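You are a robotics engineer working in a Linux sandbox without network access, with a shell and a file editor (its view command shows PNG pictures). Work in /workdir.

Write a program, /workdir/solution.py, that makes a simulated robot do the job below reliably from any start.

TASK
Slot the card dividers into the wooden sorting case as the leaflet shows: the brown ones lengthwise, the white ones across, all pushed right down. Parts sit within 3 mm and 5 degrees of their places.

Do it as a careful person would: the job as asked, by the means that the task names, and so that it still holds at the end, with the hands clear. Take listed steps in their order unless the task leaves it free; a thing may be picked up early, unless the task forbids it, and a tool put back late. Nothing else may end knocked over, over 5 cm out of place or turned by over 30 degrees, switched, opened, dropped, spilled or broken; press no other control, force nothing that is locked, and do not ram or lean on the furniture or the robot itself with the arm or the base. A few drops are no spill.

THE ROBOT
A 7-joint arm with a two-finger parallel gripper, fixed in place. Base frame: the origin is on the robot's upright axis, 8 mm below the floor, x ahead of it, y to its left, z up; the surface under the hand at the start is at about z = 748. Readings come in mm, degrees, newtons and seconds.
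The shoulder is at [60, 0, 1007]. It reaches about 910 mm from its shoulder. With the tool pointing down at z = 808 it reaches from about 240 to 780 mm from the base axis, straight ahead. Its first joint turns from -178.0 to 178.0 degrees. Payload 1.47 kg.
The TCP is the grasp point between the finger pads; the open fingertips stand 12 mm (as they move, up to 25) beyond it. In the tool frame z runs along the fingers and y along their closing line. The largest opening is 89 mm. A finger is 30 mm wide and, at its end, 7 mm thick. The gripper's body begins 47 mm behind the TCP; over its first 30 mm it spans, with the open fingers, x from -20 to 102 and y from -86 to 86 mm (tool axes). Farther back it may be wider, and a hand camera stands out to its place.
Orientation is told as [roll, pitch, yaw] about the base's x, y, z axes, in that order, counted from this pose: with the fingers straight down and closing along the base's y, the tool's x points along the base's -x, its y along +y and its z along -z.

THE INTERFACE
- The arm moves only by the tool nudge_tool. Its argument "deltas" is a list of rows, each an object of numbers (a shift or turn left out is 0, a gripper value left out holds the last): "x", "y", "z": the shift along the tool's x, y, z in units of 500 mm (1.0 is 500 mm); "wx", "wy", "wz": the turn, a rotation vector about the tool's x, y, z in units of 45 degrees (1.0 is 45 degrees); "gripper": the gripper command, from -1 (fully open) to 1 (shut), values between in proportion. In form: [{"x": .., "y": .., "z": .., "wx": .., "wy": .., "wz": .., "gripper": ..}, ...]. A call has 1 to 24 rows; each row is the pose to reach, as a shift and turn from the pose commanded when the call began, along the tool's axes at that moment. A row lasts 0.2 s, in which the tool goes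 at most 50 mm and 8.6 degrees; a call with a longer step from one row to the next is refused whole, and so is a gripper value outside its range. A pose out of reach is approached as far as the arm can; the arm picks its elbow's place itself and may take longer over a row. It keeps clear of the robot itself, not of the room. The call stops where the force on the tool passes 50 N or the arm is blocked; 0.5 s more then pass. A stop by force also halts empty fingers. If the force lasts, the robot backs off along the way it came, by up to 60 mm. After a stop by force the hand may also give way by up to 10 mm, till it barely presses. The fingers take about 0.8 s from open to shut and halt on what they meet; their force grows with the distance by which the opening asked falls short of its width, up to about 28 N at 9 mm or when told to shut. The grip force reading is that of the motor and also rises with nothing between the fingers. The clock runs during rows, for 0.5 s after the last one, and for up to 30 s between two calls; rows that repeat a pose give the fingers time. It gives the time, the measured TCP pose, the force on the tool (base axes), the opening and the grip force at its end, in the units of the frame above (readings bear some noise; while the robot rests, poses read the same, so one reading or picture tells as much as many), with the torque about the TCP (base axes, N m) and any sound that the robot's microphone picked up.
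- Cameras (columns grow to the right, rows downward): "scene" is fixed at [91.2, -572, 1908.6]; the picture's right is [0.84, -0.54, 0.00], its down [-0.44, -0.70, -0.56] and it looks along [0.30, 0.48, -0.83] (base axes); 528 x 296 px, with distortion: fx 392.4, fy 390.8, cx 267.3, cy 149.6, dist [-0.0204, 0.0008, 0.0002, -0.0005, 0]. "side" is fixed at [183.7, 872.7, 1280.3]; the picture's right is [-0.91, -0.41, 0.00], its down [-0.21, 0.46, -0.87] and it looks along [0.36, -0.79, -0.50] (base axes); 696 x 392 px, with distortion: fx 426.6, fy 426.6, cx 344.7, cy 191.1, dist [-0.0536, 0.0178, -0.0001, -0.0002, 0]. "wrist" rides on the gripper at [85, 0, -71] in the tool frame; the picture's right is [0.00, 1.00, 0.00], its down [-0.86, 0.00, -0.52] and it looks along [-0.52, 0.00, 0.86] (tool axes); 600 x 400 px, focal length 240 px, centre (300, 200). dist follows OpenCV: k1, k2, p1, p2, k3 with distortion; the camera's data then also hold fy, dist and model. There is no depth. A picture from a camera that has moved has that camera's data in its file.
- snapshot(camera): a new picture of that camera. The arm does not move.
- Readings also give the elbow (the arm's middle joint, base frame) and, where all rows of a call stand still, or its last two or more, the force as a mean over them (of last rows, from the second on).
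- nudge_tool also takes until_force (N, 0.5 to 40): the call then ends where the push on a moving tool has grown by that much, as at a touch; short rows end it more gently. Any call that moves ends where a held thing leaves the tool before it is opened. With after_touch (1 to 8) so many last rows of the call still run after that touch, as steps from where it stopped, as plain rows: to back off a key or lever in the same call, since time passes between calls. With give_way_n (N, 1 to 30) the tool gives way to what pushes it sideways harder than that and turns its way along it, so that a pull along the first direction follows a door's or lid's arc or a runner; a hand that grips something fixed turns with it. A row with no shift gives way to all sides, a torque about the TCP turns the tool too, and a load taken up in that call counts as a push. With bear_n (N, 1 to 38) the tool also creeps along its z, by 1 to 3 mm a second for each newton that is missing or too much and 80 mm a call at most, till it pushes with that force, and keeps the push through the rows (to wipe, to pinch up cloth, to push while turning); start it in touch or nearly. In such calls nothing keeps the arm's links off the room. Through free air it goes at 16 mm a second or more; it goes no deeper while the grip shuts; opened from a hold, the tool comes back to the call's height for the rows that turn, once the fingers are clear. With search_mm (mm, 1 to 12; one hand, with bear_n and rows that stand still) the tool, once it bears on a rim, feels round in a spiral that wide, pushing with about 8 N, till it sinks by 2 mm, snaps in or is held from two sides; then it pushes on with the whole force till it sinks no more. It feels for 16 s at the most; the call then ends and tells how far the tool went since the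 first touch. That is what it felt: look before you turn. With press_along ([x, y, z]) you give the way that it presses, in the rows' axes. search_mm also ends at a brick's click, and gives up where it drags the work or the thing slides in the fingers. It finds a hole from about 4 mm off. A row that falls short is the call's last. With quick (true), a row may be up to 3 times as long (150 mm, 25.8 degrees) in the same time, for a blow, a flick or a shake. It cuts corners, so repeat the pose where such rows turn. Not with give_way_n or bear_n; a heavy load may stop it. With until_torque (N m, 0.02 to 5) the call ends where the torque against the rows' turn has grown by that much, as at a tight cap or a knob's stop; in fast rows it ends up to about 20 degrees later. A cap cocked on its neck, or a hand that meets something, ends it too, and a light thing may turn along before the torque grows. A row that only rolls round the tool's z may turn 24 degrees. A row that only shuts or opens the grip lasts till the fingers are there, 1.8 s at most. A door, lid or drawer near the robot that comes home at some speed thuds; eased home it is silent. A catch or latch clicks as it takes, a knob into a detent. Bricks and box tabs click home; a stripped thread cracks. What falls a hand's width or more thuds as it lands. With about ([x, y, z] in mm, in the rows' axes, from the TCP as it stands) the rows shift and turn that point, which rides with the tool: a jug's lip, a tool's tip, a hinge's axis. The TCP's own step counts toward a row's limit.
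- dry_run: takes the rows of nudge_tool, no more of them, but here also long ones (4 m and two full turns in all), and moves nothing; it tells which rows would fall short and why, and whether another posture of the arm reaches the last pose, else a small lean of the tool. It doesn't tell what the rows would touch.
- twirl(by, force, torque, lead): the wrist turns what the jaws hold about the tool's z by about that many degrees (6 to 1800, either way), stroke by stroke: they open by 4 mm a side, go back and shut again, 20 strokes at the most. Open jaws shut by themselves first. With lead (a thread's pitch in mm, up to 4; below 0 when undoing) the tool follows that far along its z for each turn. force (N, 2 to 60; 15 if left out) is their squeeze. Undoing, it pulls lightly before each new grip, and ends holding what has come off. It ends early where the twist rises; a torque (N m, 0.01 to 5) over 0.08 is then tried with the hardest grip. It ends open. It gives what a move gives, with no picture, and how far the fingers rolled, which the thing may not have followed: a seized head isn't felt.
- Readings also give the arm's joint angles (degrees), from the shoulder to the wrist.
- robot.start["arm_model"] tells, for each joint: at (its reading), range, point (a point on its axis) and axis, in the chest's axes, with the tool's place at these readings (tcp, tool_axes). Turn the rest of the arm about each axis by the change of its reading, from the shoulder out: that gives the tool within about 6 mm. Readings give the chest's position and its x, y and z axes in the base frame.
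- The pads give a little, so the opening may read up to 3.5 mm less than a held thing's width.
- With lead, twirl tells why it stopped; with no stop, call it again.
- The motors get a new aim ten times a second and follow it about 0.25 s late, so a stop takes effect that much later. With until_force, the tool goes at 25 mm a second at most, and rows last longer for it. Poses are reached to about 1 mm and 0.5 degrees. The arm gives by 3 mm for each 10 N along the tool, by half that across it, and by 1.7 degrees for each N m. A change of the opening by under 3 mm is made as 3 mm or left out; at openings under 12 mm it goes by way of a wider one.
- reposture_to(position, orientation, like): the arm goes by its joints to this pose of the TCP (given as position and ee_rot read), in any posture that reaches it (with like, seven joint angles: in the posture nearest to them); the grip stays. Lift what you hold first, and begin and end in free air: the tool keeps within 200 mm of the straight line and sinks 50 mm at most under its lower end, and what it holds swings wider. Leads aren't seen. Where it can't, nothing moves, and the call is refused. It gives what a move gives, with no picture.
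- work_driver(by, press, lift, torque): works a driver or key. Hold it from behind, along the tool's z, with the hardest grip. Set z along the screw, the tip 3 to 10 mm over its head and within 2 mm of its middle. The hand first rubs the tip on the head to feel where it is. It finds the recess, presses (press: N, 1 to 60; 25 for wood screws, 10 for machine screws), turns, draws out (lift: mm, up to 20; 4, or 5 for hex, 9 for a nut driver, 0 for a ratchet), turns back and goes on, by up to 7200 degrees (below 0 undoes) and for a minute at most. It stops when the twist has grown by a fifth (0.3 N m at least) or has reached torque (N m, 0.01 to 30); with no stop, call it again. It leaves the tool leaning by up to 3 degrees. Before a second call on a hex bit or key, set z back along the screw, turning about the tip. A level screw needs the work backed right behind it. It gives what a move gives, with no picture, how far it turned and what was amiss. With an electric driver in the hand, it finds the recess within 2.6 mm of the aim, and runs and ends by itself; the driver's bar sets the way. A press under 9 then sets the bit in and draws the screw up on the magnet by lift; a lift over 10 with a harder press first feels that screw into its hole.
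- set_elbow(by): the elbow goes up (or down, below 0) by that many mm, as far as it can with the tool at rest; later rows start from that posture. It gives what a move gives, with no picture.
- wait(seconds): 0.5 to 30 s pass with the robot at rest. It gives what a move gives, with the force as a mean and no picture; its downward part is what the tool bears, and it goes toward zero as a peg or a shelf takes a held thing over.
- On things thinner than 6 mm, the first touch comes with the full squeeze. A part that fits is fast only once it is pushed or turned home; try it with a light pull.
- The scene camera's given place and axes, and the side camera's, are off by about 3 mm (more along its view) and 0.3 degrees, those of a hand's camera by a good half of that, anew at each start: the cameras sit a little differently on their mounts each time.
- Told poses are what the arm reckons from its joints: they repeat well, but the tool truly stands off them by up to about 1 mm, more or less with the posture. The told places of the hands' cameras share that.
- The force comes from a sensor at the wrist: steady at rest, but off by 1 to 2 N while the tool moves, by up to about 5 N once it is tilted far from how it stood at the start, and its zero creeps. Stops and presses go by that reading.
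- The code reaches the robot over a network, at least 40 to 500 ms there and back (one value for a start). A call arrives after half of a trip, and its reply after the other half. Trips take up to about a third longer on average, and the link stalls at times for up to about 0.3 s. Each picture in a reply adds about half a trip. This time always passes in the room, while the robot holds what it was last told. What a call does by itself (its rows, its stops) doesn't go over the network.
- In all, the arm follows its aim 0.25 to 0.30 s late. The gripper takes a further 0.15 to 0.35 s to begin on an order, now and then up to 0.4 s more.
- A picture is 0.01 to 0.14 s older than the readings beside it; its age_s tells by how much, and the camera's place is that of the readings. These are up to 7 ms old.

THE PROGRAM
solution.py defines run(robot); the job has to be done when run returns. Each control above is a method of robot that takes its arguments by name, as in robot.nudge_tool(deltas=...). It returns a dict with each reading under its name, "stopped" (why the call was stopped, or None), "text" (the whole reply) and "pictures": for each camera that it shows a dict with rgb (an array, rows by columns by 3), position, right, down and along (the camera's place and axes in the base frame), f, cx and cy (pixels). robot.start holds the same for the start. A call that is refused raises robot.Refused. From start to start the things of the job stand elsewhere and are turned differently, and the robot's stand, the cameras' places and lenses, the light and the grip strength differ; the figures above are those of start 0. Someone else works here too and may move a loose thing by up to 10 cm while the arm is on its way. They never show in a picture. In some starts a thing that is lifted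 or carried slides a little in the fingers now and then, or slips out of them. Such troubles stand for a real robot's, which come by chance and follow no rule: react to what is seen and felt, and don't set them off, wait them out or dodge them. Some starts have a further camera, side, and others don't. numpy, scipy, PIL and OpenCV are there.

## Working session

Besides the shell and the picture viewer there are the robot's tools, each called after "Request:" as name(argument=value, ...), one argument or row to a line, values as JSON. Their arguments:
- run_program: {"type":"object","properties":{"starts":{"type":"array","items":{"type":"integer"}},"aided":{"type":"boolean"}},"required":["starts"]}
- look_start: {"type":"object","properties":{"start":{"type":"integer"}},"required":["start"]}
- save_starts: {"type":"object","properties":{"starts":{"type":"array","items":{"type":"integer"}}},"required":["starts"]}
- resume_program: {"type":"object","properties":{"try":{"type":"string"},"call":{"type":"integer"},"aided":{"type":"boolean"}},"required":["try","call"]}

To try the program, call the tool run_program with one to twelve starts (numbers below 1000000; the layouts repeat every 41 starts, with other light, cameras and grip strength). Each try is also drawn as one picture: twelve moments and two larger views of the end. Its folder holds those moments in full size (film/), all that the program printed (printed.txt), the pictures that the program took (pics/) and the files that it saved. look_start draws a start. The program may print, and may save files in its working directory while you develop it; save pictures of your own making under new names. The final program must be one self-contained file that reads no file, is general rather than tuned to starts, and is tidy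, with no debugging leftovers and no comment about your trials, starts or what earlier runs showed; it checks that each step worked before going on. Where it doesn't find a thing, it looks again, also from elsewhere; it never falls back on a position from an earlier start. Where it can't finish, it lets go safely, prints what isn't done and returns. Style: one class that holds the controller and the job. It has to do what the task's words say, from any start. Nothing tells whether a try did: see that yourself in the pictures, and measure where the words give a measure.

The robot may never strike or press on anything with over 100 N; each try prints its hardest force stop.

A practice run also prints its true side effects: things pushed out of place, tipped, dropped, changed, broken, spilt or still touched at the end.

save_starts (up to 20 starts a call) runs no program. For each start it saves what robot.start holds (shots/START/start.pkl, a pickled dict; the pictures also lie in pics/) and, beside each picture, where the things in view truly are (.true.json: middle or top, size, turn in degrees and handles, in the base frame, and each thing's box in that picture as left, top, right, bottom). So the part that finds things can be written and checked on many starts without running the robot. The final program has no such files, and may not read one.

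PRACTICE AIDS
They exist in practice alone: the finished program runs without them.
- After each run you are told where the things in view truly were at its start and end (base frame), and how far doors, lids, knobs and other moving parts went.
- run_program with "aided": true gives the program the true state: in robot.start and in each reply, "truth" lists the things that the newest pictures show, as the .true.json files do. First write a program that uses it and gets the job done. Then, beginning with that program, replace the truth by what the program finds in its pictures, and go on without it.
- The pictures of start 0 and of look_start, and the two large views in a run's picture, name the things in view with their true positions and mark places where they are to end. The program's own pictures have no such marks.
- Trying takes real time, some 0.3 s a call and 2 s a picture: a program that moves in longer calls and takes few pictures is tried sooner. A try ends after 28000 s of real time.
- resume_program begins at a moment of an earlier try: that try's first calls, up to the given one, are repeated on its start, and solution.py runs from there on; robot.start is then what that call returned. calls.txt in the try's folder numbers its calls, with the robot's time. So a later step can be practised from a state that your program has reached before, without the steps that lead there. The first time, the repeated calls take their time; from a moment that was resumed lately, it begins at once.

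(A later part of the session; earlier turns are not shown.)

View /workdir/m1.png

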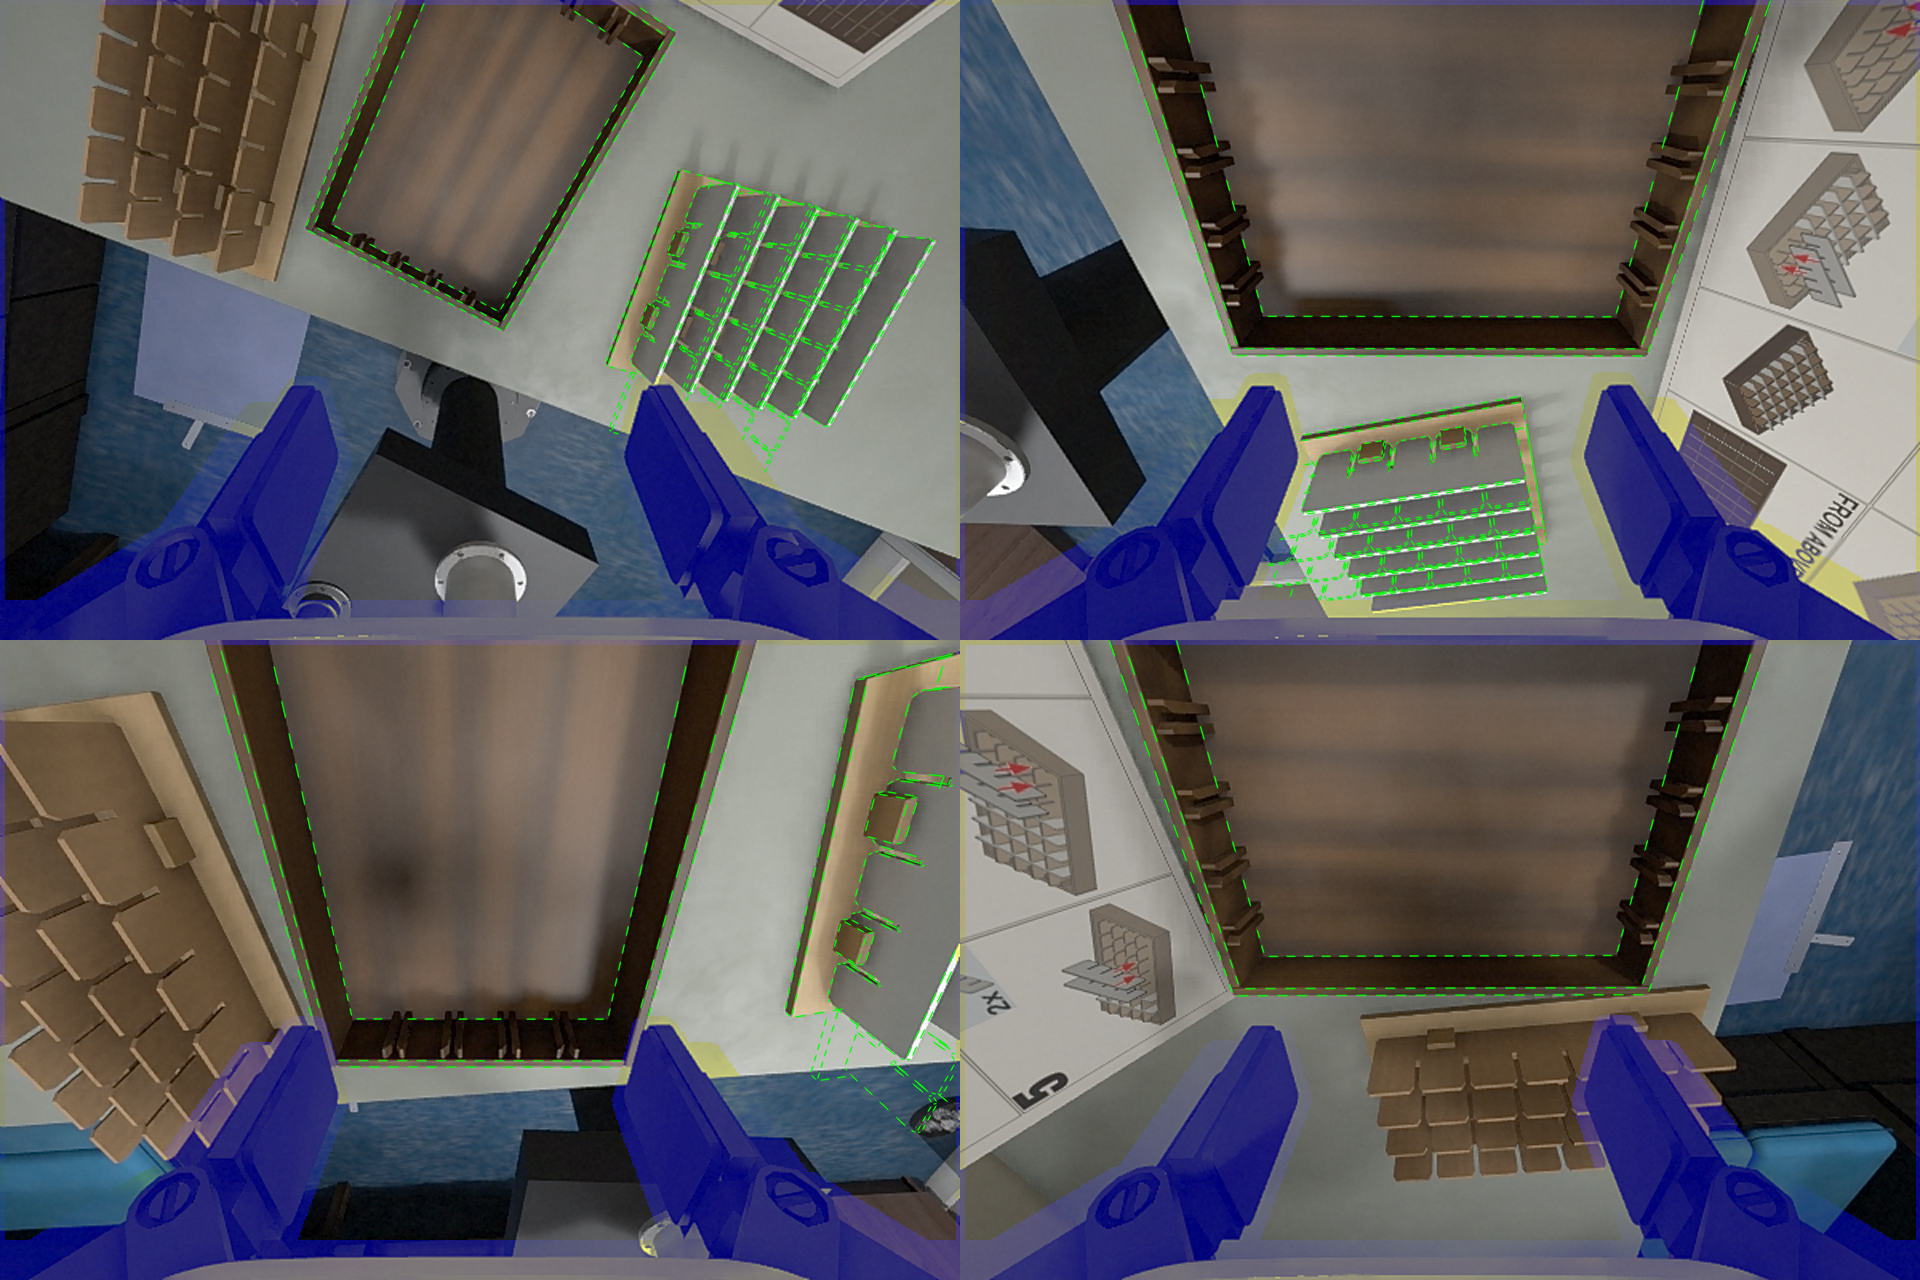

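```bash
cd /workdir && ls && cat p1_geom.py
```

```text
aided.py
base.py
base2.py
cal.pkl
dev.py
m1.png
m2.png
mont.py
p1_geom.py
pics
runs
shots
solution.py
start0
summ.py
summ.txt
summ2.py
t1.py
t2.py
t3.py
"""Slots the card dividers into the sorting case: four brown ones lengthwise, then six white ones across.

Things are found by fitting the edges of their known shapes to the pictures. Lengths are in mm, and a
pose is a 4 x 4 matrix in the base frame.
"""
from itertools import combinations, product
from types import SimpleNamespace

import cv2
import numpy as np
from scipy import fft, ndimage
from scipy.spatial.transform import Rotation

X, Y, Z = np.eye(3)

# The parts. A card's frame sits at its middle, with x along it, y through it and z up.
CARD_HEIGHT, CARD_THICKNESS = 62.0, 3.0
CASE_HALF, CASE_WALL, CASE_FLOOR, CASE_RIM = (147.0, 107.0), 7.0, 6.0, 50.0
PLATE_TOP, BLOCK_TOP = 8.0, 28.0
BROWN_PLACES = (60.0, 20.0, -20.0, -60.0)
WHITE_PLACES = (-100.0, -60.0, -20.0, 20.0, 60.0, 100.0)


# ---------------------------------------------------------------- poses

def unit(v):
    return v / np.maximum(np.linalg.norm(v, axis=-1, keepdims=True), 1e-9)


def pose_of(position=(0, 0, 0), roll=0.0, pitch=0.0, yaw=0.0):
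    pose = np.eye(4)
    pose[:3, :3] = Rotation.from_euler("xyz", [roll, pitch, yaw], degrees=True).as_matrix()
    pose[:3, 3] = position
    return pose


def shifted(pose, by):
    moved = pose.copy()
    moved[:3, 3] += by
    return moved


def twisted(pose, twist):
    """The pose after a shift and a turn (radians) along its own axes."""
    step = np.eye(4)
    step[:3, :3] = Rotation.from_rotvec(twist[3:]).as_matrix()
    step[:3, 3] = twist[:3]
    return pose @ step


def twist_between(first, second):
    step = np.linalg.inv(first) @ second
    return np.r_[step[:3, 3], Rotation.from_matrix(step[:3, :3]).as_rotvec()]


def to_base(pose, points):
    return np.asarray(points, float) @ pose[:3, :3].T + pose[:3, 3]


def to_local(pose, points):
    return (np.asarray(points, float) - pose[:3, 3]) @ pose[:3, :3]


def heading(v):
    return np.degrees(np.arctan2(v[1], v[0]))


def nearest(angle, to, period=360.0):
    return to + (angle - to + period / 2) % period - period / 2


def spread(x, y, z, roll, pitch, yaw):
    """How far a pose may be off along and about its own axes, given in mm and degrees."""
    return np.r_[x, y, z, np.radians([roll, pitch, yaw])]


# ---------------------------------------------------------------- shapes

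def prism_edges(outline, y0, y1, radius=0.0):
    """Edges (ends, face normals, rounding) of a counter-clockwise (x, z) outline drawn out along y."""
    corners = [np.array([x, 0.0, z]) for x, z in outline]
    normals = [unit(np.cross(Y, b - a)) for a, b in zip(corners, corners[1:] + corners[:1])]
    edges = []
    for i, a in enumerate(corners):
        b = corners[(i + 1) % len(corners)]
        edges.append((a + y0 * Y, b + y0 * Y, normals[i], -Y, radius))
        edges.append((a + y1 * Y, b + y1 * Y, normals[i], Y, radius))
        edges.append((a + y0 * Y, a + y1 * Y, normals[i - 1], normals[i], radius))
    return edges


def box_edges(low, high, radius=0.0):
    outline = [(low[0], low[2]), (high[0], low[2]), (high[0], high[2]), (low[0], high[2])]
    return prism_edges(outline, low[1], high[1], radius)


def make_shape(boxes, edges):
    """Boxes stand for the solid; the edges are cut into short pieces to be sought in pictures."""
    pieces = []
    for a, b, first, second, radius in edges:
        count = int(np.ceil(np.linalg.norm(b - a) / 14))
        for k in range(count):
            pieces.append((a + (b - a) * (k + 0.5) / count, (b - a) / count / 2, first, second, radius))
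    middle, half, first, second, radius = (np.array(column, float) for column in zip(*pieces))
    return SimpleNamespace(boxes=np.sort(np.array(boxes, float), axis=1), middle=middle, half=half,
                           first=first, second=second, radius=radius)


def card_shape(length, slots, slot_width, slots_up):
    end, top, side, s = length / 2, CARD_HEIGHT / 2, CARD_THICKNESS / 2, slot_width / 2
    outline = [(-end, 3 - top), (2 - end, -top), (end - 2, -top), (end, 3 - top), (end, top - 4), (end - 3, top)]
    for x in sorted(slots, reverse=True):
        outline += [(x + s + 3, top), (x + s, top - 4), (x + s, -0.5), (x - s, -0.5), (x - s, top - 4),
                    (x - s - 3, top)]
    outline += [(3 - end, top), (-end, top - 4)]
    up = 1 if slots_up else -1
    outline = [(x, up * z) for x, z in outline][::up]
    cuts = [-end - s, *sorted(slots), end + s]
    boxes = [((-end, -side, -up * top), (end, side, -up * 0.5))]
    boxes += [((a + s, -side, 0), (b - s, side, up * top)) for a, b in zip(cuts, cuts[1:])]
    return make_shape(boxes, prism_edges(outline, -side, side))


def rack_shape(half, block_x, places):
    boxes = [((-half[0], -half[1], 0), (half[0], half[1], PLATE_TOP))]
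    for x, y, (a, b) in product((-block_x, block_x), places, ((-7.2, -2.2), (2.2, 7.2))):
        boxes.append(((x - 12, y + a, PLATE_TOP), (x + 12, y + b, BLOCK_TOP)))
    return make_shape(boxes, [edge for box in boxes for edge in box_edges(*box, 0.8)])


def case_shape():
    (hx, hy), rounding = CASE_HALF, 1.5
    ix, iy = hx - CASE_WALL, hy - CASE_WALL
    boxes = [((-hx, -hy, 0), (hx, hy, CASE_FLOOR))]
    edges = box_edges((-hx, -hy, 0), (hx, hy, CASE_RIM), rounding)
    for s in (-1, 1):
        boxes += [((s * ix, -hy, 0), (s * hx, hy, CASE_RIM)), ((-hx, s * iy, 0), (hx, s * hy, CASE_RIM))]
        boxes += [((s * (ix - 11), y - 6.7, 0), (s * ix, y + 6.7, CASE_RIM - 4)) for y in BROWN_PLACES]
        for z, radius in ((CASE_RIM, rounding), (CASE_FLOOR, 0.0)):
            edges.append((np.array([s * ix, -iy, z]), np.array([s * ix, iy, z]), Z, -s * X, radius))
            edges.append((np.array([-ix, s * iy, z]), np.array([ix, s * iy, z]), Z, -s * Y, radius))
    return make_shape(boxes, edges)


def rectangle(hx, hy):
    return [((-hx, s * hy), (hx, s * hy)) for s in (-1, 1)] + [((s * hx, -hy), (s * hx, hy)) for s in (-1, 1)]


def card_kind(name, length, slots, slot_width, plate, block_x, pitch, seats):
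    """A sort of card, with its rack and its seats in the case in the leaflet's order."""
    places = (np.arange(len(seats)) - (len(seats) - 1) / 2) * pitch
    tops = [((-length / 2, y), (length / 2, y)) for y in places]
    return SimpleNamespace(
        name=name, length=length, seats=seats, shape=card_shape(length, slots, slot_width, name == "brown"),
        rack_shape=rack_shape(plate, block_x, places), block_x=block_x,
        berths=[pose_of((0, y, PLATE_TOP + CARD_HEIGHT / 2)) for y in places],
        rack_lines={PLATE_TOP / 2: rectangle(*plate), PLATE_TOP + CARD_HEIGHT: tops})


SEAT_HEIGHT = CASE_FLOOR + CARD_HEIGHT / 2
BROWN = card_kind("brown", 278.0, WHITE_PLACES, 3.8, (150.0, 85.0), 83.4, 40.0,
                  [pose_of((0, y, SEAT_HEIGHT)) for y in BROWN_PLACES])
WHITE = card_kind("white", 197.0, BROWN_PLACES, 4.4, (110.0, 120.0), 40.0, 38.0,
                  [pose_of((x, 0, SEAT_HEIGHT), yaw=90) for x in WHITE_PLACES])
CASE_SHAPE = case_shape()
CASE_LINES = {CASE_RIM: rectangle(CASE_HALF[0] - 2, CASE_HALF[1] - 2)}


def fingertip(gap):
    """How far the fingertips stand beyond the TCP at this opening; the fingers swing on 55 mm links."""
    return np.sqrt(55.0 ** 2 - (gap / 2 - 9.0) ** 2) - 30.3


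def hand_pieces(gap):
    """The gripper as convex pieces: an outline in the tool's (y, z) and the span along its x."""
    pad, tip = gap / 2, fingertip(gap)
    knee_y = np.interp(gap, (0, 14, 30, 62, 89), (53, 60, 67, 80, 88))
    knee_z = np.interp(gap, (0, 14, 30, 62, 89), (-42, -43, -47, -59, -72))
    pieces = [([(-53, -49), (53, -49), (53, -100), (-53, -100)], (-30, 30)),
              ([(-50, -100), (50, -100), (45, -260), (-45, -260)], (-42, 42)),
              ([(-16, -68), (16, -68), (16, -105), (-16, -105)], (72, 113))]
    for s in (-1, 1):
        for outline, width in (
                ([(pad, tip), (pad + 7, tip), (pad + 7, tip - 10), (pad, tip - 10)], 16),
                ([(pad, tip - 10), (pad + 14, tip - 10), (pad + 14, tip - 42), (pad, tip - 42)], 16),
                ([(pad + 2, tip - 42), (pad + 15, tip - 42), (pad + 30, tip - 58), (pad + 6, -52)], 16),
                ([(pad + 15, tip - 52), (knee_y, knee_z), (knee_y - 6, knee_z - 14), (pad + 15, tip - 66)], 10)):
            pieces.append(([(s * y, z) for y, z in outline], (-width, width)))
    return pieces


# ---------------------------------------------------------------- pictures

def make_view(picture):
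    pose = np.eye(4)
    pose[:3, :3] = Rotation.from_matrix(np.array([picture[k] for k in ("right", "down", "along")]).T).as_matrix()
    pose[:3, 3] = picture["position"]
    rgb = np.asarray(picture["rgb"], np.float32)
    free = np.zeros(rgb.shape[:2], np.uint8)
    free[3:-3, 3:-3] = 1
    return SimpleNamespace(rgb=rgb, free=free, told=pose, pose=pose, dist=picture.get("dist"),
                           focal=np.array([picture["f"], picture.get("fy", picture["f"])], float),
                           centre=np.array([picture["cx"], picture["cy"]], float) - 0.5)


def project(view, points):
    local = to_local(view.pose, points)
    flat = np.clip(local[..., :2] / np.maximum(local[..., 2:], 1e-3), -20, 20)
    if view.dist is not None:
        r2 = np.minimum((flat ** 2).sum(-1, keepdims=True), 2.0)
        flat = flat * (1 + view.dist[0] * r2 + view.dist[1] * r2 ** 2)
    return flat * view.focal + view.centre


def sample(image, pixels, how=cv2.INTER_LINEAR):
    grid = np.asarray(pixels, np.float32).reshape(len(pixels), -1, 2)
    return cv2.remap(image, grid, None, how).reshape(pixels.shape[:-1] + image.shape[2:])


def in_picture(view, points):
    return sample(view.free, project(view, points), cv2.INTER_NEAREST) > 0


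def hidden(eye, points, body, slack):
    """Which points the body hides from the eye; the last slack mm of each ray do not count."""
    start, ends = to_local(body.pose, eye), to_local(body.pose, points)
    length = np.linalg.norm(ends - start, axis=1)
    slope = (length[:, None] / (ends - start + 1e-7))[:, None]
    a, b = (body.shape.boxes[:, 0] + 0.2 - start) * slope, (body.shape.boxes[:, 1] - 0.2 - start) * slope
    enter, leave = np.minimum(a, b).max(2), np.maximum(a, b).min(2)
    return ((enter < leave) & (leave > 0) & (enter < length[:, None] - slack)).any(1)


def visible_edges(view, body, scene):
    """Middles, half lengths and weights of the body's edge pieces that the view shows."""
    shape, eye = body.shape, view.pose[:3, 3]
    sight = unit(to_local(body.pose, eye) - shape.middle)
    first, second = (sight * shape.first).sum(1) > 0, (sight * shape.second).sum(1) > 0
    corner = shape.first + shape.second
    grazing = unit(np.cross(sight, shape.half))
    grazing *= np.sign((grazing * corner).sum(1, keepdims=True))
    outward = np.where((first & second)[:, None], unit(corner), grazing)
    points = to_base(body.pose, shape.middle + shape.radius[:, None] * (outward - corner))
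    keep = np.flatnonzero((first | second) & in_picture(view, points))
    keep = keep[~hidden(eye, points[keep], body, 5.0)]
    for other in scene:
        if other is not body and len(keep):
            keep = keep[~hidden(eye, points[keep], other, 1.0)]
    weight = np.where(first & second & (shape.radius > 0), 0.4, 1.0)
    return points[keep], shape.half[keep] @ body.pose[:3, :3].T, weight[keep]


def probe_edges(view, body, scene, reach):
    """Looks across each visible edge piece, reach pixels either way, for steps in colour."""
    points, half, weight = visible_edges(view, body, scene)
    if len(points) < 4:
        return None
    middle = project(view, points)
    along = (project(view, points + half) - project(view, points - half)) / 2
    across = unit(along)[:, ::-1] * (1, -1)
    offsets = np.arange(-reach - 1, reach + 1.1, 0.5)
    grid = (middle[:, None, None] + np.linspace(-0.7, 0.7, 6)[:, None, None] * along[:, None, None]
            + offsets[:, None] * across[:, None, None])
    grid = np.clip(grid, 1, np.array(view.free.shape[::-1]) - 2)
    profile = ndimage.gaussian_filter1d(sample(view.rgb, grid, cv2.INTER_CUBIC).mean(1), 0.8, axis=1)
    step = np.linalg.norm(profile[:, 2:] - profile[:, :-2], axis=2)
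    before, here, after = step[:, :-2], step[:, 1:-1], step[:, 2:]
    light = ndimage.uniform_filter1d(profile.mean(2), 9, axis=1)[:, 2:-2]
    strength = np.where((here > before) & (here >= after), here ** 2 / (here ** 2 + (3 + 0.06 * light) ** 2), 0)
    place = offsets[2:-2] + 0.25 * np.clip((after - before) / np.maximum(2 * here - before - after, 1e-6), -1, 1)
    gain = np.stack([((project(view, points + 0.1 * axis) - middle) * across).sum(1) / 0.1 for axis in (X, Y, Z)], 1)
    weight = weight * np.clip(np.linalg.norm(along, axis=1) / 4, 0, 1)
    return SimpleNamespace(points=points, gain=gain, weight=weight, strength=strength, place=place)


def leverage(probe, pose):
    """Pixels that each piece moves across its edge for a twist of the body along the pose's axes."""
    gain = probe.gain @ pose[:3, :3]
    return np.hstack([gain, np.cross(to_local(pose, probe.points), gain)])


def best_steps(probe, width):
    """For each piece the offset of the colour step that suits it best, and how well it suits."""
    merit = probe.strength * np.exp(-0.5 * (probe.place / width) ** 2)
    pick = (np.arange(len(merit)), merit.argmax(1))
    return probe.place[pick], merit[pick]


def support(views, body, scene):
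    """The share of the body's visible edges that the pictures bear out, and how much is visible."""
    found = total = 0.0
    for view in views:
        probe = probe_edges(view, body, scene, 3)
        if probe:
            found += probe.weight @ best_steps(probe, 0.9)[1]
            total += probe.weight.sum()
    return found / (total + 2), total


def snap_to_edges(views, body, scene, span, count=9):
    """Moves the body to the best pose on a grid that reaches span either way."""
    axes = [np.linspace(-s, s, count) if s else [0.0] for s in span]
    twists = np.array(list(product(*axes)))
    score = np.zeros(len(twists))
    for view in views:
        probe = probe_edges(view, body, scene, 22)
        if probe is None:
            continue
        lever = leverage(probe, body.pose)
        width = np.clip(0.8 * np.linalg.norm(lever * span, axis=1) / (count - 1), 0.7, 3)
        offsets = np.arange(-22, 22.1, 0.5)
        strongest = np.argsort(-probe.strength, axis=1)[:, :12]
        place, strength = (np.take_along_axis(a, strongest, 1)[..., None] for a in (probe.place, probe.strength))
        table = (strength * np.exp(-0.5 * ((offsets - place) / width[:, None, None]) ** 2)).max(1)
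        table[:, [0, -1]] = table.mean(1, keepdims=True)
        column = np.clip(np.rint(2 * lever @ twists.T + 44), 0, 88).astype(int)
        score += probe.weight @ np.take_along_axis(table, column, 1)
    nearness = 1 - 0.03 * ((twists / np.where(span > 0, span, 1)) ** 2).sum(1)
    body.pose = twisted(body.pose, twists[((score + 1e-6) * nearness).argmax()])


def refine(views, body, scene, doubt, prior=None, widths=(1.6, 1.1, 0.8, 0.7)):
    """Fits the body's pose to the edges nearby, held to the prior pose by doubt. Gives the support."""
    prior = body.pose if prior is None else prior
    for width in widths:
        normal = np.diag(doubt ** -2.0)
        pull = normal @ twist_between(body.pose, prior)
        for view in views:
            probe = probe_edges(view, body, scene, 4)
            if probe:
                offset, merit = best_steps(probe, width)
                lever = leverage(probe, body.pose)
                weighted = lever.T * probe.weight * merit / 0.5 ** 2
                normal, pull = normal + weighted @ lever, pull + weighted @ offset
        body.pose = twisted(body.pose, np.linalg.solve(normal, pull))
    return support(views, body, scene)[0]


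def fit_mount(views, bodies, scene):
    """Fits the hand camera's seat on its mount together with the poses of level bodies seen from several sides."""
    mount = np.eye(4)
    doubts = ([spread(1.5, 1.5, 2, 0.2, 0.2, 0.2)] + [spread(50, 50, 50, 0.001, 0.001, 10)] * len(bodies)
              + [spread(0.25, 0.25, 0.25, 0.05, 0.05, 0.05)] * len(views))
    for width in (3, 2.5, 2, 1.5, 1.2, 1, 0.8, 0.7, 0.7):
        normal = np.diag(np.concatenate(doubts) ** -2.0)
        pull = np.zeros(len(normal))
        pull[:6] = twist_between(mount, np.eye(4)) / doubts[0] ** 2
        for (v, view), (b, body) in product(enumerate(views, 1 + len(bodies)), enumerate(bodies, 1)):
            view.pose = view.told @ mount
            probe = probe_edges(view, body, scene, 7)
            if probe:
                offset, merit = best_steps(probe, width)
                lever = np.zeros((len(offset), len(normal)))
                lever[:, :6] = lever[:, 6 * v:6 * v + 6] = -leverage(probe, view.pose)
                lever[:, 6 * b:6 * b + 6] = leverage(probe, body.pose)
                weighted = lever.T * probe.weight * merit / 0.7 ** 2
                normal, pull = normal + weighted @ lever, pull + weighted @ offset
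        steps = np.linalg.solve(normal, pull).reshape(-1, 6)
        mount = twisted(mount, steps[0])
        for body, step in zip(bodies, steps[1:]):
            body.pose = twisted(body.pose, step)
    for view in views:
        view.pose = view.told @ mount
    return mount


def line_field(view, corner, z, cells, cell):
    """Edge directions (as doubled angles) that the view shows on a square of the level plane at z."""
    ticks = (np.arange(2 * cells) - 0.5) * cell / 2
    plane = np.stack([*np.meshgrid(corner[0] + ticks, corner[1] + ticks), np.full((2 * cells,) * 2, z)], -1)
    pixels = project(view, plane)
    image = cv2.GaussianBlur(np.log(sample(view.rgb, pixels) + 15), (0, 0), 0.7)
    slope = cv2.Scharr(image, cv2.CV_32F, 1, 0) / 32 + 1j * cv2.Scharr(image, cv2.CV_32F, 0, 1) / 32
    field = (slope ** 2).sum(2) / ((np.abs(slope) ** 2).sum(2) + 0.07 ** 2)
    field *= cv2.erode(sample(view.free, pixels, cv2.INTER_NEAREST), np.ones((3, 3), np.uint8))
    return ndimage.gaussian_filter(field.reshape(cells, 2, cells, 2).mean((1, 3)), 0.6)


def outline_matches(view, lines, table, around, reach, count=6):
    """Poses on the table, within reach of a place, at which level lines {height: lines} best suit the view."""
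    cell = 4.0
    cells = fft.next_fast_len(int(2 * (reach + 190) / cell))
    corner = np.asarray(around[:2]) - cells * cell / 2
    spectra = {z: fft.fft2(line_field(view, corner, table + z, cells, cell)) for z in lines}
    best, best_yaw = np.zeros((cells, cells)), np.zeros((cells, cells))
    for yaw in range(0, 180, 3):
        total = 0
        for z, segments in lines.items():
            stamp = np.zeros((cells, cells), np.complex64)
            for a, b in segments:
                a, b = (complex(*end) * np.exp(1j * np.radians(yaw)) / cell for end in (a, b))
                spots = np.linspace(a, b, int(abs(b - a)))
                where = np.rint([spots.imag, spots.real]).astype(int)
                np.add.at(stamp, tuple(where), -((b - a) / abs(b - a)) ** 2)
            total = total + spectra[z] * np.conj(fft.fft2(stamp))
        score = fft.ifft2(total).real
        best_yaw[score > best] = yaw
        best = np.maximum(best, score)
    rows, columns = np.nonzero((best == ndimage.maximum_filter(best, 7)) & (best > 0.4 * best.max()))
    found = [pose_of((*(corner + cell * np.array([c, r])), table), yaw=best_yaw[r, c])
             for r, c in sorted(zip(rows, columns), key=lambda spot: -best[spot])]
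    return [pose for pose in found if np.linalg.norm(pose[:2, 3] - around[:2]) < reach][:count]


def redness(view, points):
    """How much redder than the grey parts of the picture the points look (wood: over 0.15); None if unseen."""
    points = points[in_picture(view, points)]
    if len(points) < 3:
        return None
    tint = np.log((view.rgb[..., 0] + 6) / (view.rgb[..., 1] + 6))
    light = view.rgb.mean(2)
    return np.median(sample(tint, project(view, points))) - np.median(tint[light > np.median(light)])
```

```bash
cd /workdir && cat dev.py && cat t3.py && cat base2.py && cat aided.py && cat mont.py && cat summ2.py
```

```text
import pickle,glob,json,cv2,numpy as np,time
from p1_geom import *
from mont import mont
def tool_pose(p,e): return pose_of(p,*e)@np.diag([-1.,1,-1,1])
def loadpic(p):
    w={k:(np.array(v) if isinstance(v,list) else v) for k,v in json.load(open(p[:-3]+'json')).items()}; w['rgb']=cv2.imread(p)[...,::-1]; return w
def mask(v,tool,gap):
    v.free[375:]=0
    for o,sp in hand_pieces(gap)[3:]:
        px=project(v,to_base(tool,[(x,y,z) for x in sp for y,z in o])); h=cv2.convexHull(np.rint(px).astype(np.int32))
        cv2.fillConvexPoly(v.free,h,0); cv2.polylines(v.free,[h],True,0,9)
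def loadrun(d):
    L=pickle.load(open(d+'/log.pkl','rb')); P=[f for f in sorted(glob.glob(d+'/pics/*.png')) if '/000_' not in f]
    for l,p in zip(L,P): l['f']=p
    return L
def getview(l):
    v=make_view(loadpic(l['f'])); v.tool=tool_pose(l['p'],l['e'])
    if l['cam']=='wrist': mask(v,v.tool,l['gap'])
    return v
def draw(v,bodies,scene=None,k=2,gamma=.7):
    im=cv2.resize((255*(v.rgb[...,::-1]/255)**gamma).astype('u1'),None,fx=k,fy=k,interpolation=cv2.INTER_CUBIC)
    m=cv2.resize(v.free,None,fx=k,fy=k,interpolation=0)==0; im[m,0]=120
    for b in bodies:
        p,h,w=visible_edges(v,b,scene or bodies)
        if not len(p): continue
        for a,c in zip(project(v,p-h*.5),project(v,p+h*.5)):
            cv2.line(im,tuple(np.rint(((a+.5)*k-.5)*16).astype(int).tolist()),tuple(np.rint(((c+.5)*k-.5)*16).astype(int).tolist()),(0,255,0),1,cv2.LINE_AA,4)
    return im
def B(shape,pose): return SimpleNamespace(shape=shape,pose=pose)
def ps(P): return np.r_[P[:3,3],Rotation.from_matrix(P[:3,:3]).as_euler('xyz',degrees=True)].round(2)
np.set_printoptions(suppress=True,linewidth=200,precision=2)
from dev import *
import sys
out={}
for d in sorted(glob.glob('runs/00[67]_*')):
    L=loadrun(d); t0=time.time()
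    V=[getview(l) for l in L[:4]]
    T=[t for t in L[1]['truth'] if 'case' in t['name']][0]
    res=[]
    for P in outline_matches(V[0],CASE_LINES,742,V[0].pose[:3,3],450,3):
        b=B(CASE_SHAPE,P); snap_to_edges(V[:1],b,[],spread(6,6,14,0,0,2),7); q=refine(V[:1],b,[],spread(20,20,15,.01,.01,5)); res.append((q,b))
    case=max(res,key=lambda r:r[0])[1]
    snap_to_edges(V,case,[],spread(4,4,8,0,0,1),7)
    M=fit_mount(V,[case],[]); tz=case.pose[2,3]
    bodies=[case];scene=[case];o=''
    for K in (BROWN,WHITE):
        r2=[]
        for P in outline_matches(V[0],K.rack_lines,tz,case.pose[:3,3],450,3):
            b=B(K.rack_shape,P); cs=[B(K.shape,P@x) for x in K.berths]
            snap_to_edges(V,b,cs+[case],spread(8,8,0,0,0,3),11); q=refine(V,b,cs+[case],spread(20,20,.3,.01,.01,5)); cs=[B(K.shape,b.pose@x) for x in K.berths]
            r2.append((q,b,cs,np.mean([support(V,c,cs+[b,case])[0] for c in cs])))
        o+=' '+str(np.array([[r[0],r[3]] for r in r2]).ravel())
        q,b,cs,_=max(r2,key=lambda r:r[0]); bodies.append(b); scene+=[b]+cs
    M2=fit_mount(V,bodies,scene)
    f=np.r_[1,1,1,57.3,57.3,57.3]
    print(d[9:],np.array([r[0] for r in res]),o,'err',case.pose[:3,3]-T['centre']+Z*25,'dz',np.array([b.pose[2,3]-tz for b in bodies]),'\n     M',twist_between(np.eye(4),M)*f,twist_between(np.eye(4),M2)*f,round(time.time()-t0,1))
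    out[d]=(M2,[b.pose for b in scene])
    if d.endswith('start4'): mont([draw(v,scene,k=1.6) for v in V],'m1.png',2)
pickle.dump(out,open('cal.pkl','wb'))
import numpy as np, pickle, time
from scipy.spatial.transform import Rotation as Rot
R0=np.diag([-1.,1,-1]); Z=np.array([0,0,1.])
def rot(r,p,y): return Rot.from_euler('xyz',[r,p,y],degrees=True).as_matrix()@R0
def ax(y):
    y=np.radians(y); return np.array([np.cos(y),np.sin(y),0]),np.array([-np.sin(y),np.cos(y),0])
SH=np.array([60,0,1007.])
def az(p): return np.degrees(np.arctan2(p[1],p[0]-60))
def near(a,ref,per=360): return ref+(a-ref+per/2)%per-per/2
def stretch(p,yaw,tilt):
    z=rot(0,tilt,yaw)[:,2]; d=p-247*z-SH; a=d@z
    return np.hypot(a,np.linalg.norm(d-a*z)-76)
class B:
    def __init__(s,robot):
        s.r=robot; s.last=robot.start; s.e=np.array(s.last['ee_rot'],float); s.p=np.array(s.last['position'],float); s.log=[]
        j=s.last['joint angles']; s.e[2]=near(s.e[2],az(s.p)-180-j[6]); print(j,s.e)
        s.T=robot.start['truth']
    def blend(s,k):
        s.p=s.p+k*(np.array(s.last['position'])-s.p); s.e=s.e+k*(near(np.array(s.last['ee_rot']),s.e)-s.e)
    def rows(s,poses,g=None,**kw):
        rows=[]; R1=rot(*s.e)
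        for p,e in poses:
            d=R1.T@(p-s.p)/500; w=Rot.from_matrix(R1.T@rot(*e)).as_rotvec(degrees=True)/45
            row=dict(zip(('x','y','z','wx','wy','wz'),map(float,[*d,*w])))
            if g is not None: row['gripper']=float(g)
            rows.append(row)
        s.last=s.r.nudge_tool(deltas=rows,**kw)
        s.p,s.e=poses[-1]
        for l in s.last['text'].split('\n'):
            if l.split(':')[0] not in ('time_s','position','ee_rot','force','mean force','wrist_torque','finger_gap','grasp_force','joint angles','elbow',"joints allow a turn about the tool's z of",'chest position','chest axes') and 'as much as was asked' not in l: print('   >>',s.last['time_s'],l)
        if s.last['stopped'] or 'out of reach' in s.last['text']: s.blend(1)
        elif np.linalg.norm(s.last['force'])<1.5: s.blend(.5)
        return s.last
    def go(s,p,yaw=None,tilt=None,g=None,step=40,**kw):
        p=np.array(p,float); e=np.array([0,s.e[1] if tilt is None else tilt,s.e[2] if yaw is None else yaw])
        n=max(1,int(np.ceil(max(np.linalg.norm(p-s.p)/step,np.linalg.norm(e-s.e)/8))))
        P=[(s.p+(p-s.p)*k/n,s.e+(e-s.e)*k/n) for k in range(1,n+1)]
        for i in range(0,n,24):
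            r=s.rows(P[i:i+24],g,**kw)
            if r['stopped']: break
        return r
    def show(s,tag=''):
        l=s.last
        print(tag,'t',l['time_s'],'pos',l['position'],l['ee_rot'],'F',l['force'],'T',l['wrist_torque'],'gap',l['finger_gap'],l['grasp_force'],'elbow',l['elbow'][2],'j3',l['joint angles'][2],'j7',l['joint angles'][6])
    def snap(s,tag,cam='wrist'):
        r=s.r.snapshot(camera=cam); 
        s.log.append(dict(tag=tag,cam=cam,truth=r['truth'],p=s.last['position'],e=s.last['ee_rot'],gap=s.last['finger_gap'],t=s.last['time_s']))
        pickle.dump(s.log,open('log.pkl','wb')); s.T=r['truth']; return r
    def find(s,name,p=None):
        l=[t for t in s.T if t['name']==name]
        if not l: return None
        if p is not None: l.sort(key=lambda t:np.linalg.norm(np.array(t['centre'])-p))
        return l[0]
import numpy as np, pickle, time
from scipy.spatial.transform import Rotation as Rot
R0=np.diag([-1.,1,-1]); Z=np.array([0,0,1.])
def rot(r,p,y): return Rot.from_euler('xyz',[r,p,y],degrees=True).as_matrix()@R0
def ax(y):
    y=np.radians(y); return np.array([np.cos(y),np.sin(y),0]),np.array([-np.sin(y),np.cos(y),0])
SH=np.array([60,0,1007.])
def az(p): return np.degrees(np.arctan2(p[1],p[0]-60))
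def near(a,ref,per=360): return ref+(a-ref+per/2)%per-per/2
def stretch(p,yaw,tilt):
    z=rot(0,tilt,yaw)[:,2]; d=p-247*z-SH; a=d@z
    return np.hypot(a,np.linalg.norm(d-a*z)-76)
class B:
    def __init__(s,robot):
        s.r=robot; s.last=robot.start; s.e=np.array(s.last['ee_rot'],float); s.p=np.array(s.last['position'],float); s.log=[]
        j=s.last['joint angles']; s.e[2]=near(s.e[2],az(s.p)-180-j[6]); print(j,s.e)
        s.T=robot.start['truth']
    def blend(s,k):
        s.p=s.p+k*(np.array(s.last['position'])-s.p); s.e=s.e+k*(near(np.array(s.last['ee_rot']),s.e)-s.e)
    def rows(s,poses,g=None,**kw):
        rows=[]; R1=rot(*s.e)
        for p,e in poses:
            d=R1.T@(p-s.p)/500; w=Rot.from_matrix(R1.T@rot(*e)).as_rotvec(degrees=True)/45
            row=dict(zip(('x','y','z','wx','wy','wz'),map(float,[*d,*w])))
            if g is not None: row['gripper']=float(g)
            rows.append(row)
        s.last=s.r.nudge_tool(deltas=rows,**kw)
        s.p,s.e=poses[-1]
        for l in s.last['text'].split('\n'):
            if l.split(':')[0] not in ('time_s','position','ee_rot','force','mean force','wrist_torque','finger_gap','grasp_force','joint angles','elbow',"joints allow a turn about the tool's z of",'chest position','chest axes') and 'as much as was asked' not in l: print('   >>',s.last['time_s'],l)
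        if s.last['stopped'] or 'out of reach' in s.last['text']: s.blend(1)
        elif np.linalg.norm(s.last['force'])<1.5: s.blend(.5)
        return s.last
    def go(s,p,yaw=None,tilt=None,g=None,step=40,**kw):
        p=np.array(p,float); e=np.array([0,s.e[1] if tilt is None else tilt,s.e[2] if yaw is None else yaw])
        n=max(1,int(np.ceil(max(np.linalg.norm(p-s.p)/step,np.linalg.norm(e-s.e)/8))))
        P=[(s.p+(p-s.p)*k/n,s.e+(e-s.e)*k/n) for k in range(1,n+1)]
        for i in range(0,n,24):
            r=s.rows(P[i:i+24],g,**kw)
            if r['stopped']: break
        return r
    def show(s,tag=''):
        l=s.last
        print(tag,'t',l['time_s'],'pos',l['position'],l['ee_rot'],'F',l['force'],'T',l['wrist_torque'],'gap',l['finger_gap'],l['grasp_force'],'elbow',l['elbow'][2],'j3',l['joint angles'][2],'j7',l['joint angles'][6])
    def snap(s,tag,cam='wrist'):
        r=s.r.snapshot(camera=cam); 
        s.log.append(dict(tag=tag,cam=cam,truth=r['truth'],p=s.last['position'],e=s.last['ee_rot'],gap=s.last['finger_gap'],t=s.last['time_s']))
        pickle.dump(s.log,open('log.pkl','wb')); s.T=r['truth']; return r
    def find(s,name,p=None):
        l=[t for t in s.T if t['name']==name]
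        if not l: return None
        if p is not None: l.sort(key=lambda t:np.linalg.norm(np.array(t['centre'])-p))
        return l[0]
def run(robot):
    b=B(robot); D=6
    case=b.find('wooden sorting case'); tz=case['foot_top_z'][0]; C=np.array([*case['centre'][:2],tz])
    cards={n:[t for t in b.T if t['name']==n+' divider'] for n in('long','short')}
    a=az(C); u,v=ax(a)
    y=a-180
    b.go(b.p+Z*(tz+330-b.p[2]))
    b.go(SH*[1,1,0]+u*430+Z*(tz+330),y,15); b.show('over'); b.snap('overview')
    y0=near(case['yaw'],a-180,90)
    for yy,h,back in ((y0+90,200,60),(y0,170,60),(y0-90,200,60)):
        P=C+ax(yy)[0]*back*.5+Z*h
        b.go(P,yy,0); b.show('cal'); b.snap('cal')
    for kind,offs in (('long',(60,20,-20,-60)),('short',(-100,-60,-20,20,60,100))):
        cards[kind].sort(key=lambda t:np.linalg.norm(t['centre']-C))
        todo=list(zip(cards[kind],offs))
        while todo:
            card,off=todo.pop(0); c0=np.array(card['centre'])
            for it in range(3):
                c=np.array(card['centre'])+Z*31; y=near(card['yaw'],az(c)-180,180); u,v=ax(y)
                for o,tilt in ((0,0),(0,10),(0,20),(40,20),(40,25),(80,25),(120,25)):
                    if stretch(c+u*o+Z*(D+72),y,tilt)<642: break
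                G=c+u*o+Z*D
                b.go(G+Z*65,y,tilt,g=.5); b.snap('pre')
                n=b.find(kind+' divider',c-Z*31)
                moved=np.linalg.norm(np.array(n['centre'])-card['centre'])
                if moved>2: print('MOVED',card,n)
                card=n
                if moved<2: break
            r=b.go(G,y,tilt,until_force=4)
            if r['stopped']: b.show('BUMP'); b.snap('bump'); b.snap('bump','scene'); return
            b.go(G,y,tilt,g=1); b.show(f'{kind} {off} o{o} shut'); b.snap('shut')
            def lost():
                b.show('LOST'); b.r.wait(seconds=1); q=b.p-Z*80; b.go(b.p+Z*30,g=-1); b.snap('lost','scene'); b.snap('lost'); t=b.find(kind+' divider',q); print('LOST',c0,t)
                if t['tilt']<6: todo.insert(0,(t,off))
            def inhand():
                t=b.find(kind+' divider',b.p-u*o-Z*37); d=np.array(t['centre'])-b.last['position']
                return np.array([d@u,d@v,d[2],t['tilt']]).round(1)
            h0=inhand()
            b.go(G+Z*72,y,tilt,step=15); b.snap('lifted'); h1=inhand()
            if b.last['stopped'] or b.last['finger_gap']<1.5: lost(); continue
            for it in range(3):
                C=np.array([*case['centre'][:2],tz]); cu,cv=ax(case['yaw'])
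                c=C+(cv if kind=='long' else cu)*off+Z*68
                y=near(case['yaw']+(0 if kind=='long' else 90),az(c)-180,180); u,v=ax(y)
                G=c+u*o+Z*D
                b.go(G+Z*72,y,tilt); b.snap('over')
                if b.last['stopped'] or b.last['finger_gap']<1.5: break
                n=b.find('wooden sorting case'); moved=np.linalg.norm(np.array(n['centre'])-case['centre'])
                if moved>3: print('MOVED',case,n)
                case=n
                if moved<1.2: break
            if b.last['stopped'] or b.last['finger_gap']<1.5: lost(); continue
            h2=inhand(); print('   inhand',h0,h1,h2,'SLID' if np.abs(h2-h0).max()>2.5 else '')
            if abs(h2[0]+o)>1.5: G=G-u*(h2[0]+o)
            r=b.go(G-Z*6,y,tilt,until_force=5); b.show('   in %.1f'%(b.last['position'][2]-G[2]))
            if b.last['position'][2]-G[2]>2: b.snap('stuck')
            b.go(b.p,g=.6); b.go(G+Z*65,y,tilt); b.snap('after')
            print('   placed',b.find(kind+' divider',c-Z*31))
    b.go(C+Z*200+ax(y0)[0]*30,y0,0,g=-1); b.snap('end')
    print(' '*2500)
import sys,cv2,numpy as np
def mont(files,out,cols,scale=1):
    ims=[cv2.imread(f) if isinstance(f,str) else f for f in files]
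    h=max(i.shape[0] for i in ims);w=max(i.shape[1] for i in ims)
    rows=(len(ims)+cols-1)//cols
    M=np.zeros((rows*h,cols*w,3),np.uint8)
    for k,i in enumerate(ims): M[k//cols*h:k//cols*h+i.shape[0],k%cols*w:k%cols*w+i.shape[1]]=i
    if scale!=1: M=cv2.resize(M,None,fx=scale,fy=scale,interpolation=cv2.INTER_CUBIC if scale>1 else cv2.INTER_AREA)
    cv2.imwrite(out,M)
if __name__=='__main__':
    mont(sys.argv[4:],sys.argv[1],int(sys.argv[2]),float(sys.argv[3]))
import json,glob,pickle,numpy as np
for s in range(40):
    T={}
    for f in glob.glob(f'shots/{s}/pics/*.true.json'):
        for t in json.load(open(f))['things']:
            T[(t['name'],tuple(t['centre']))]=t
    seen={}
    for (n,c),t in T.items():
        seen.setdefault(n,[]).append(t)
    o=f'{s:2d}'
    for n in ('wooden sorting case','long divider','short divider'):
        l=seen.get(n,[])
        c=np.mean([t['centre'] for t in l],0)
        rr=[np.hypot(*t['centre'][:2]) for t in l]
        az=np.degrees(np.arctan2(c[1],c[0]))
        o+=f" | n{len(l)} r{min(rr):.0f}-{max(rr):.0f} az{az:4.0f} rel{(l[0]['yaw']-az+90)%180-90:4.0f} {l[0]['size'][0]:.0f}"
    print(o, seen['wooden sorting case'][0]['foot_top_z'][0], [n for n in seen if 'divider' not in n and 'case' not in n])
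```

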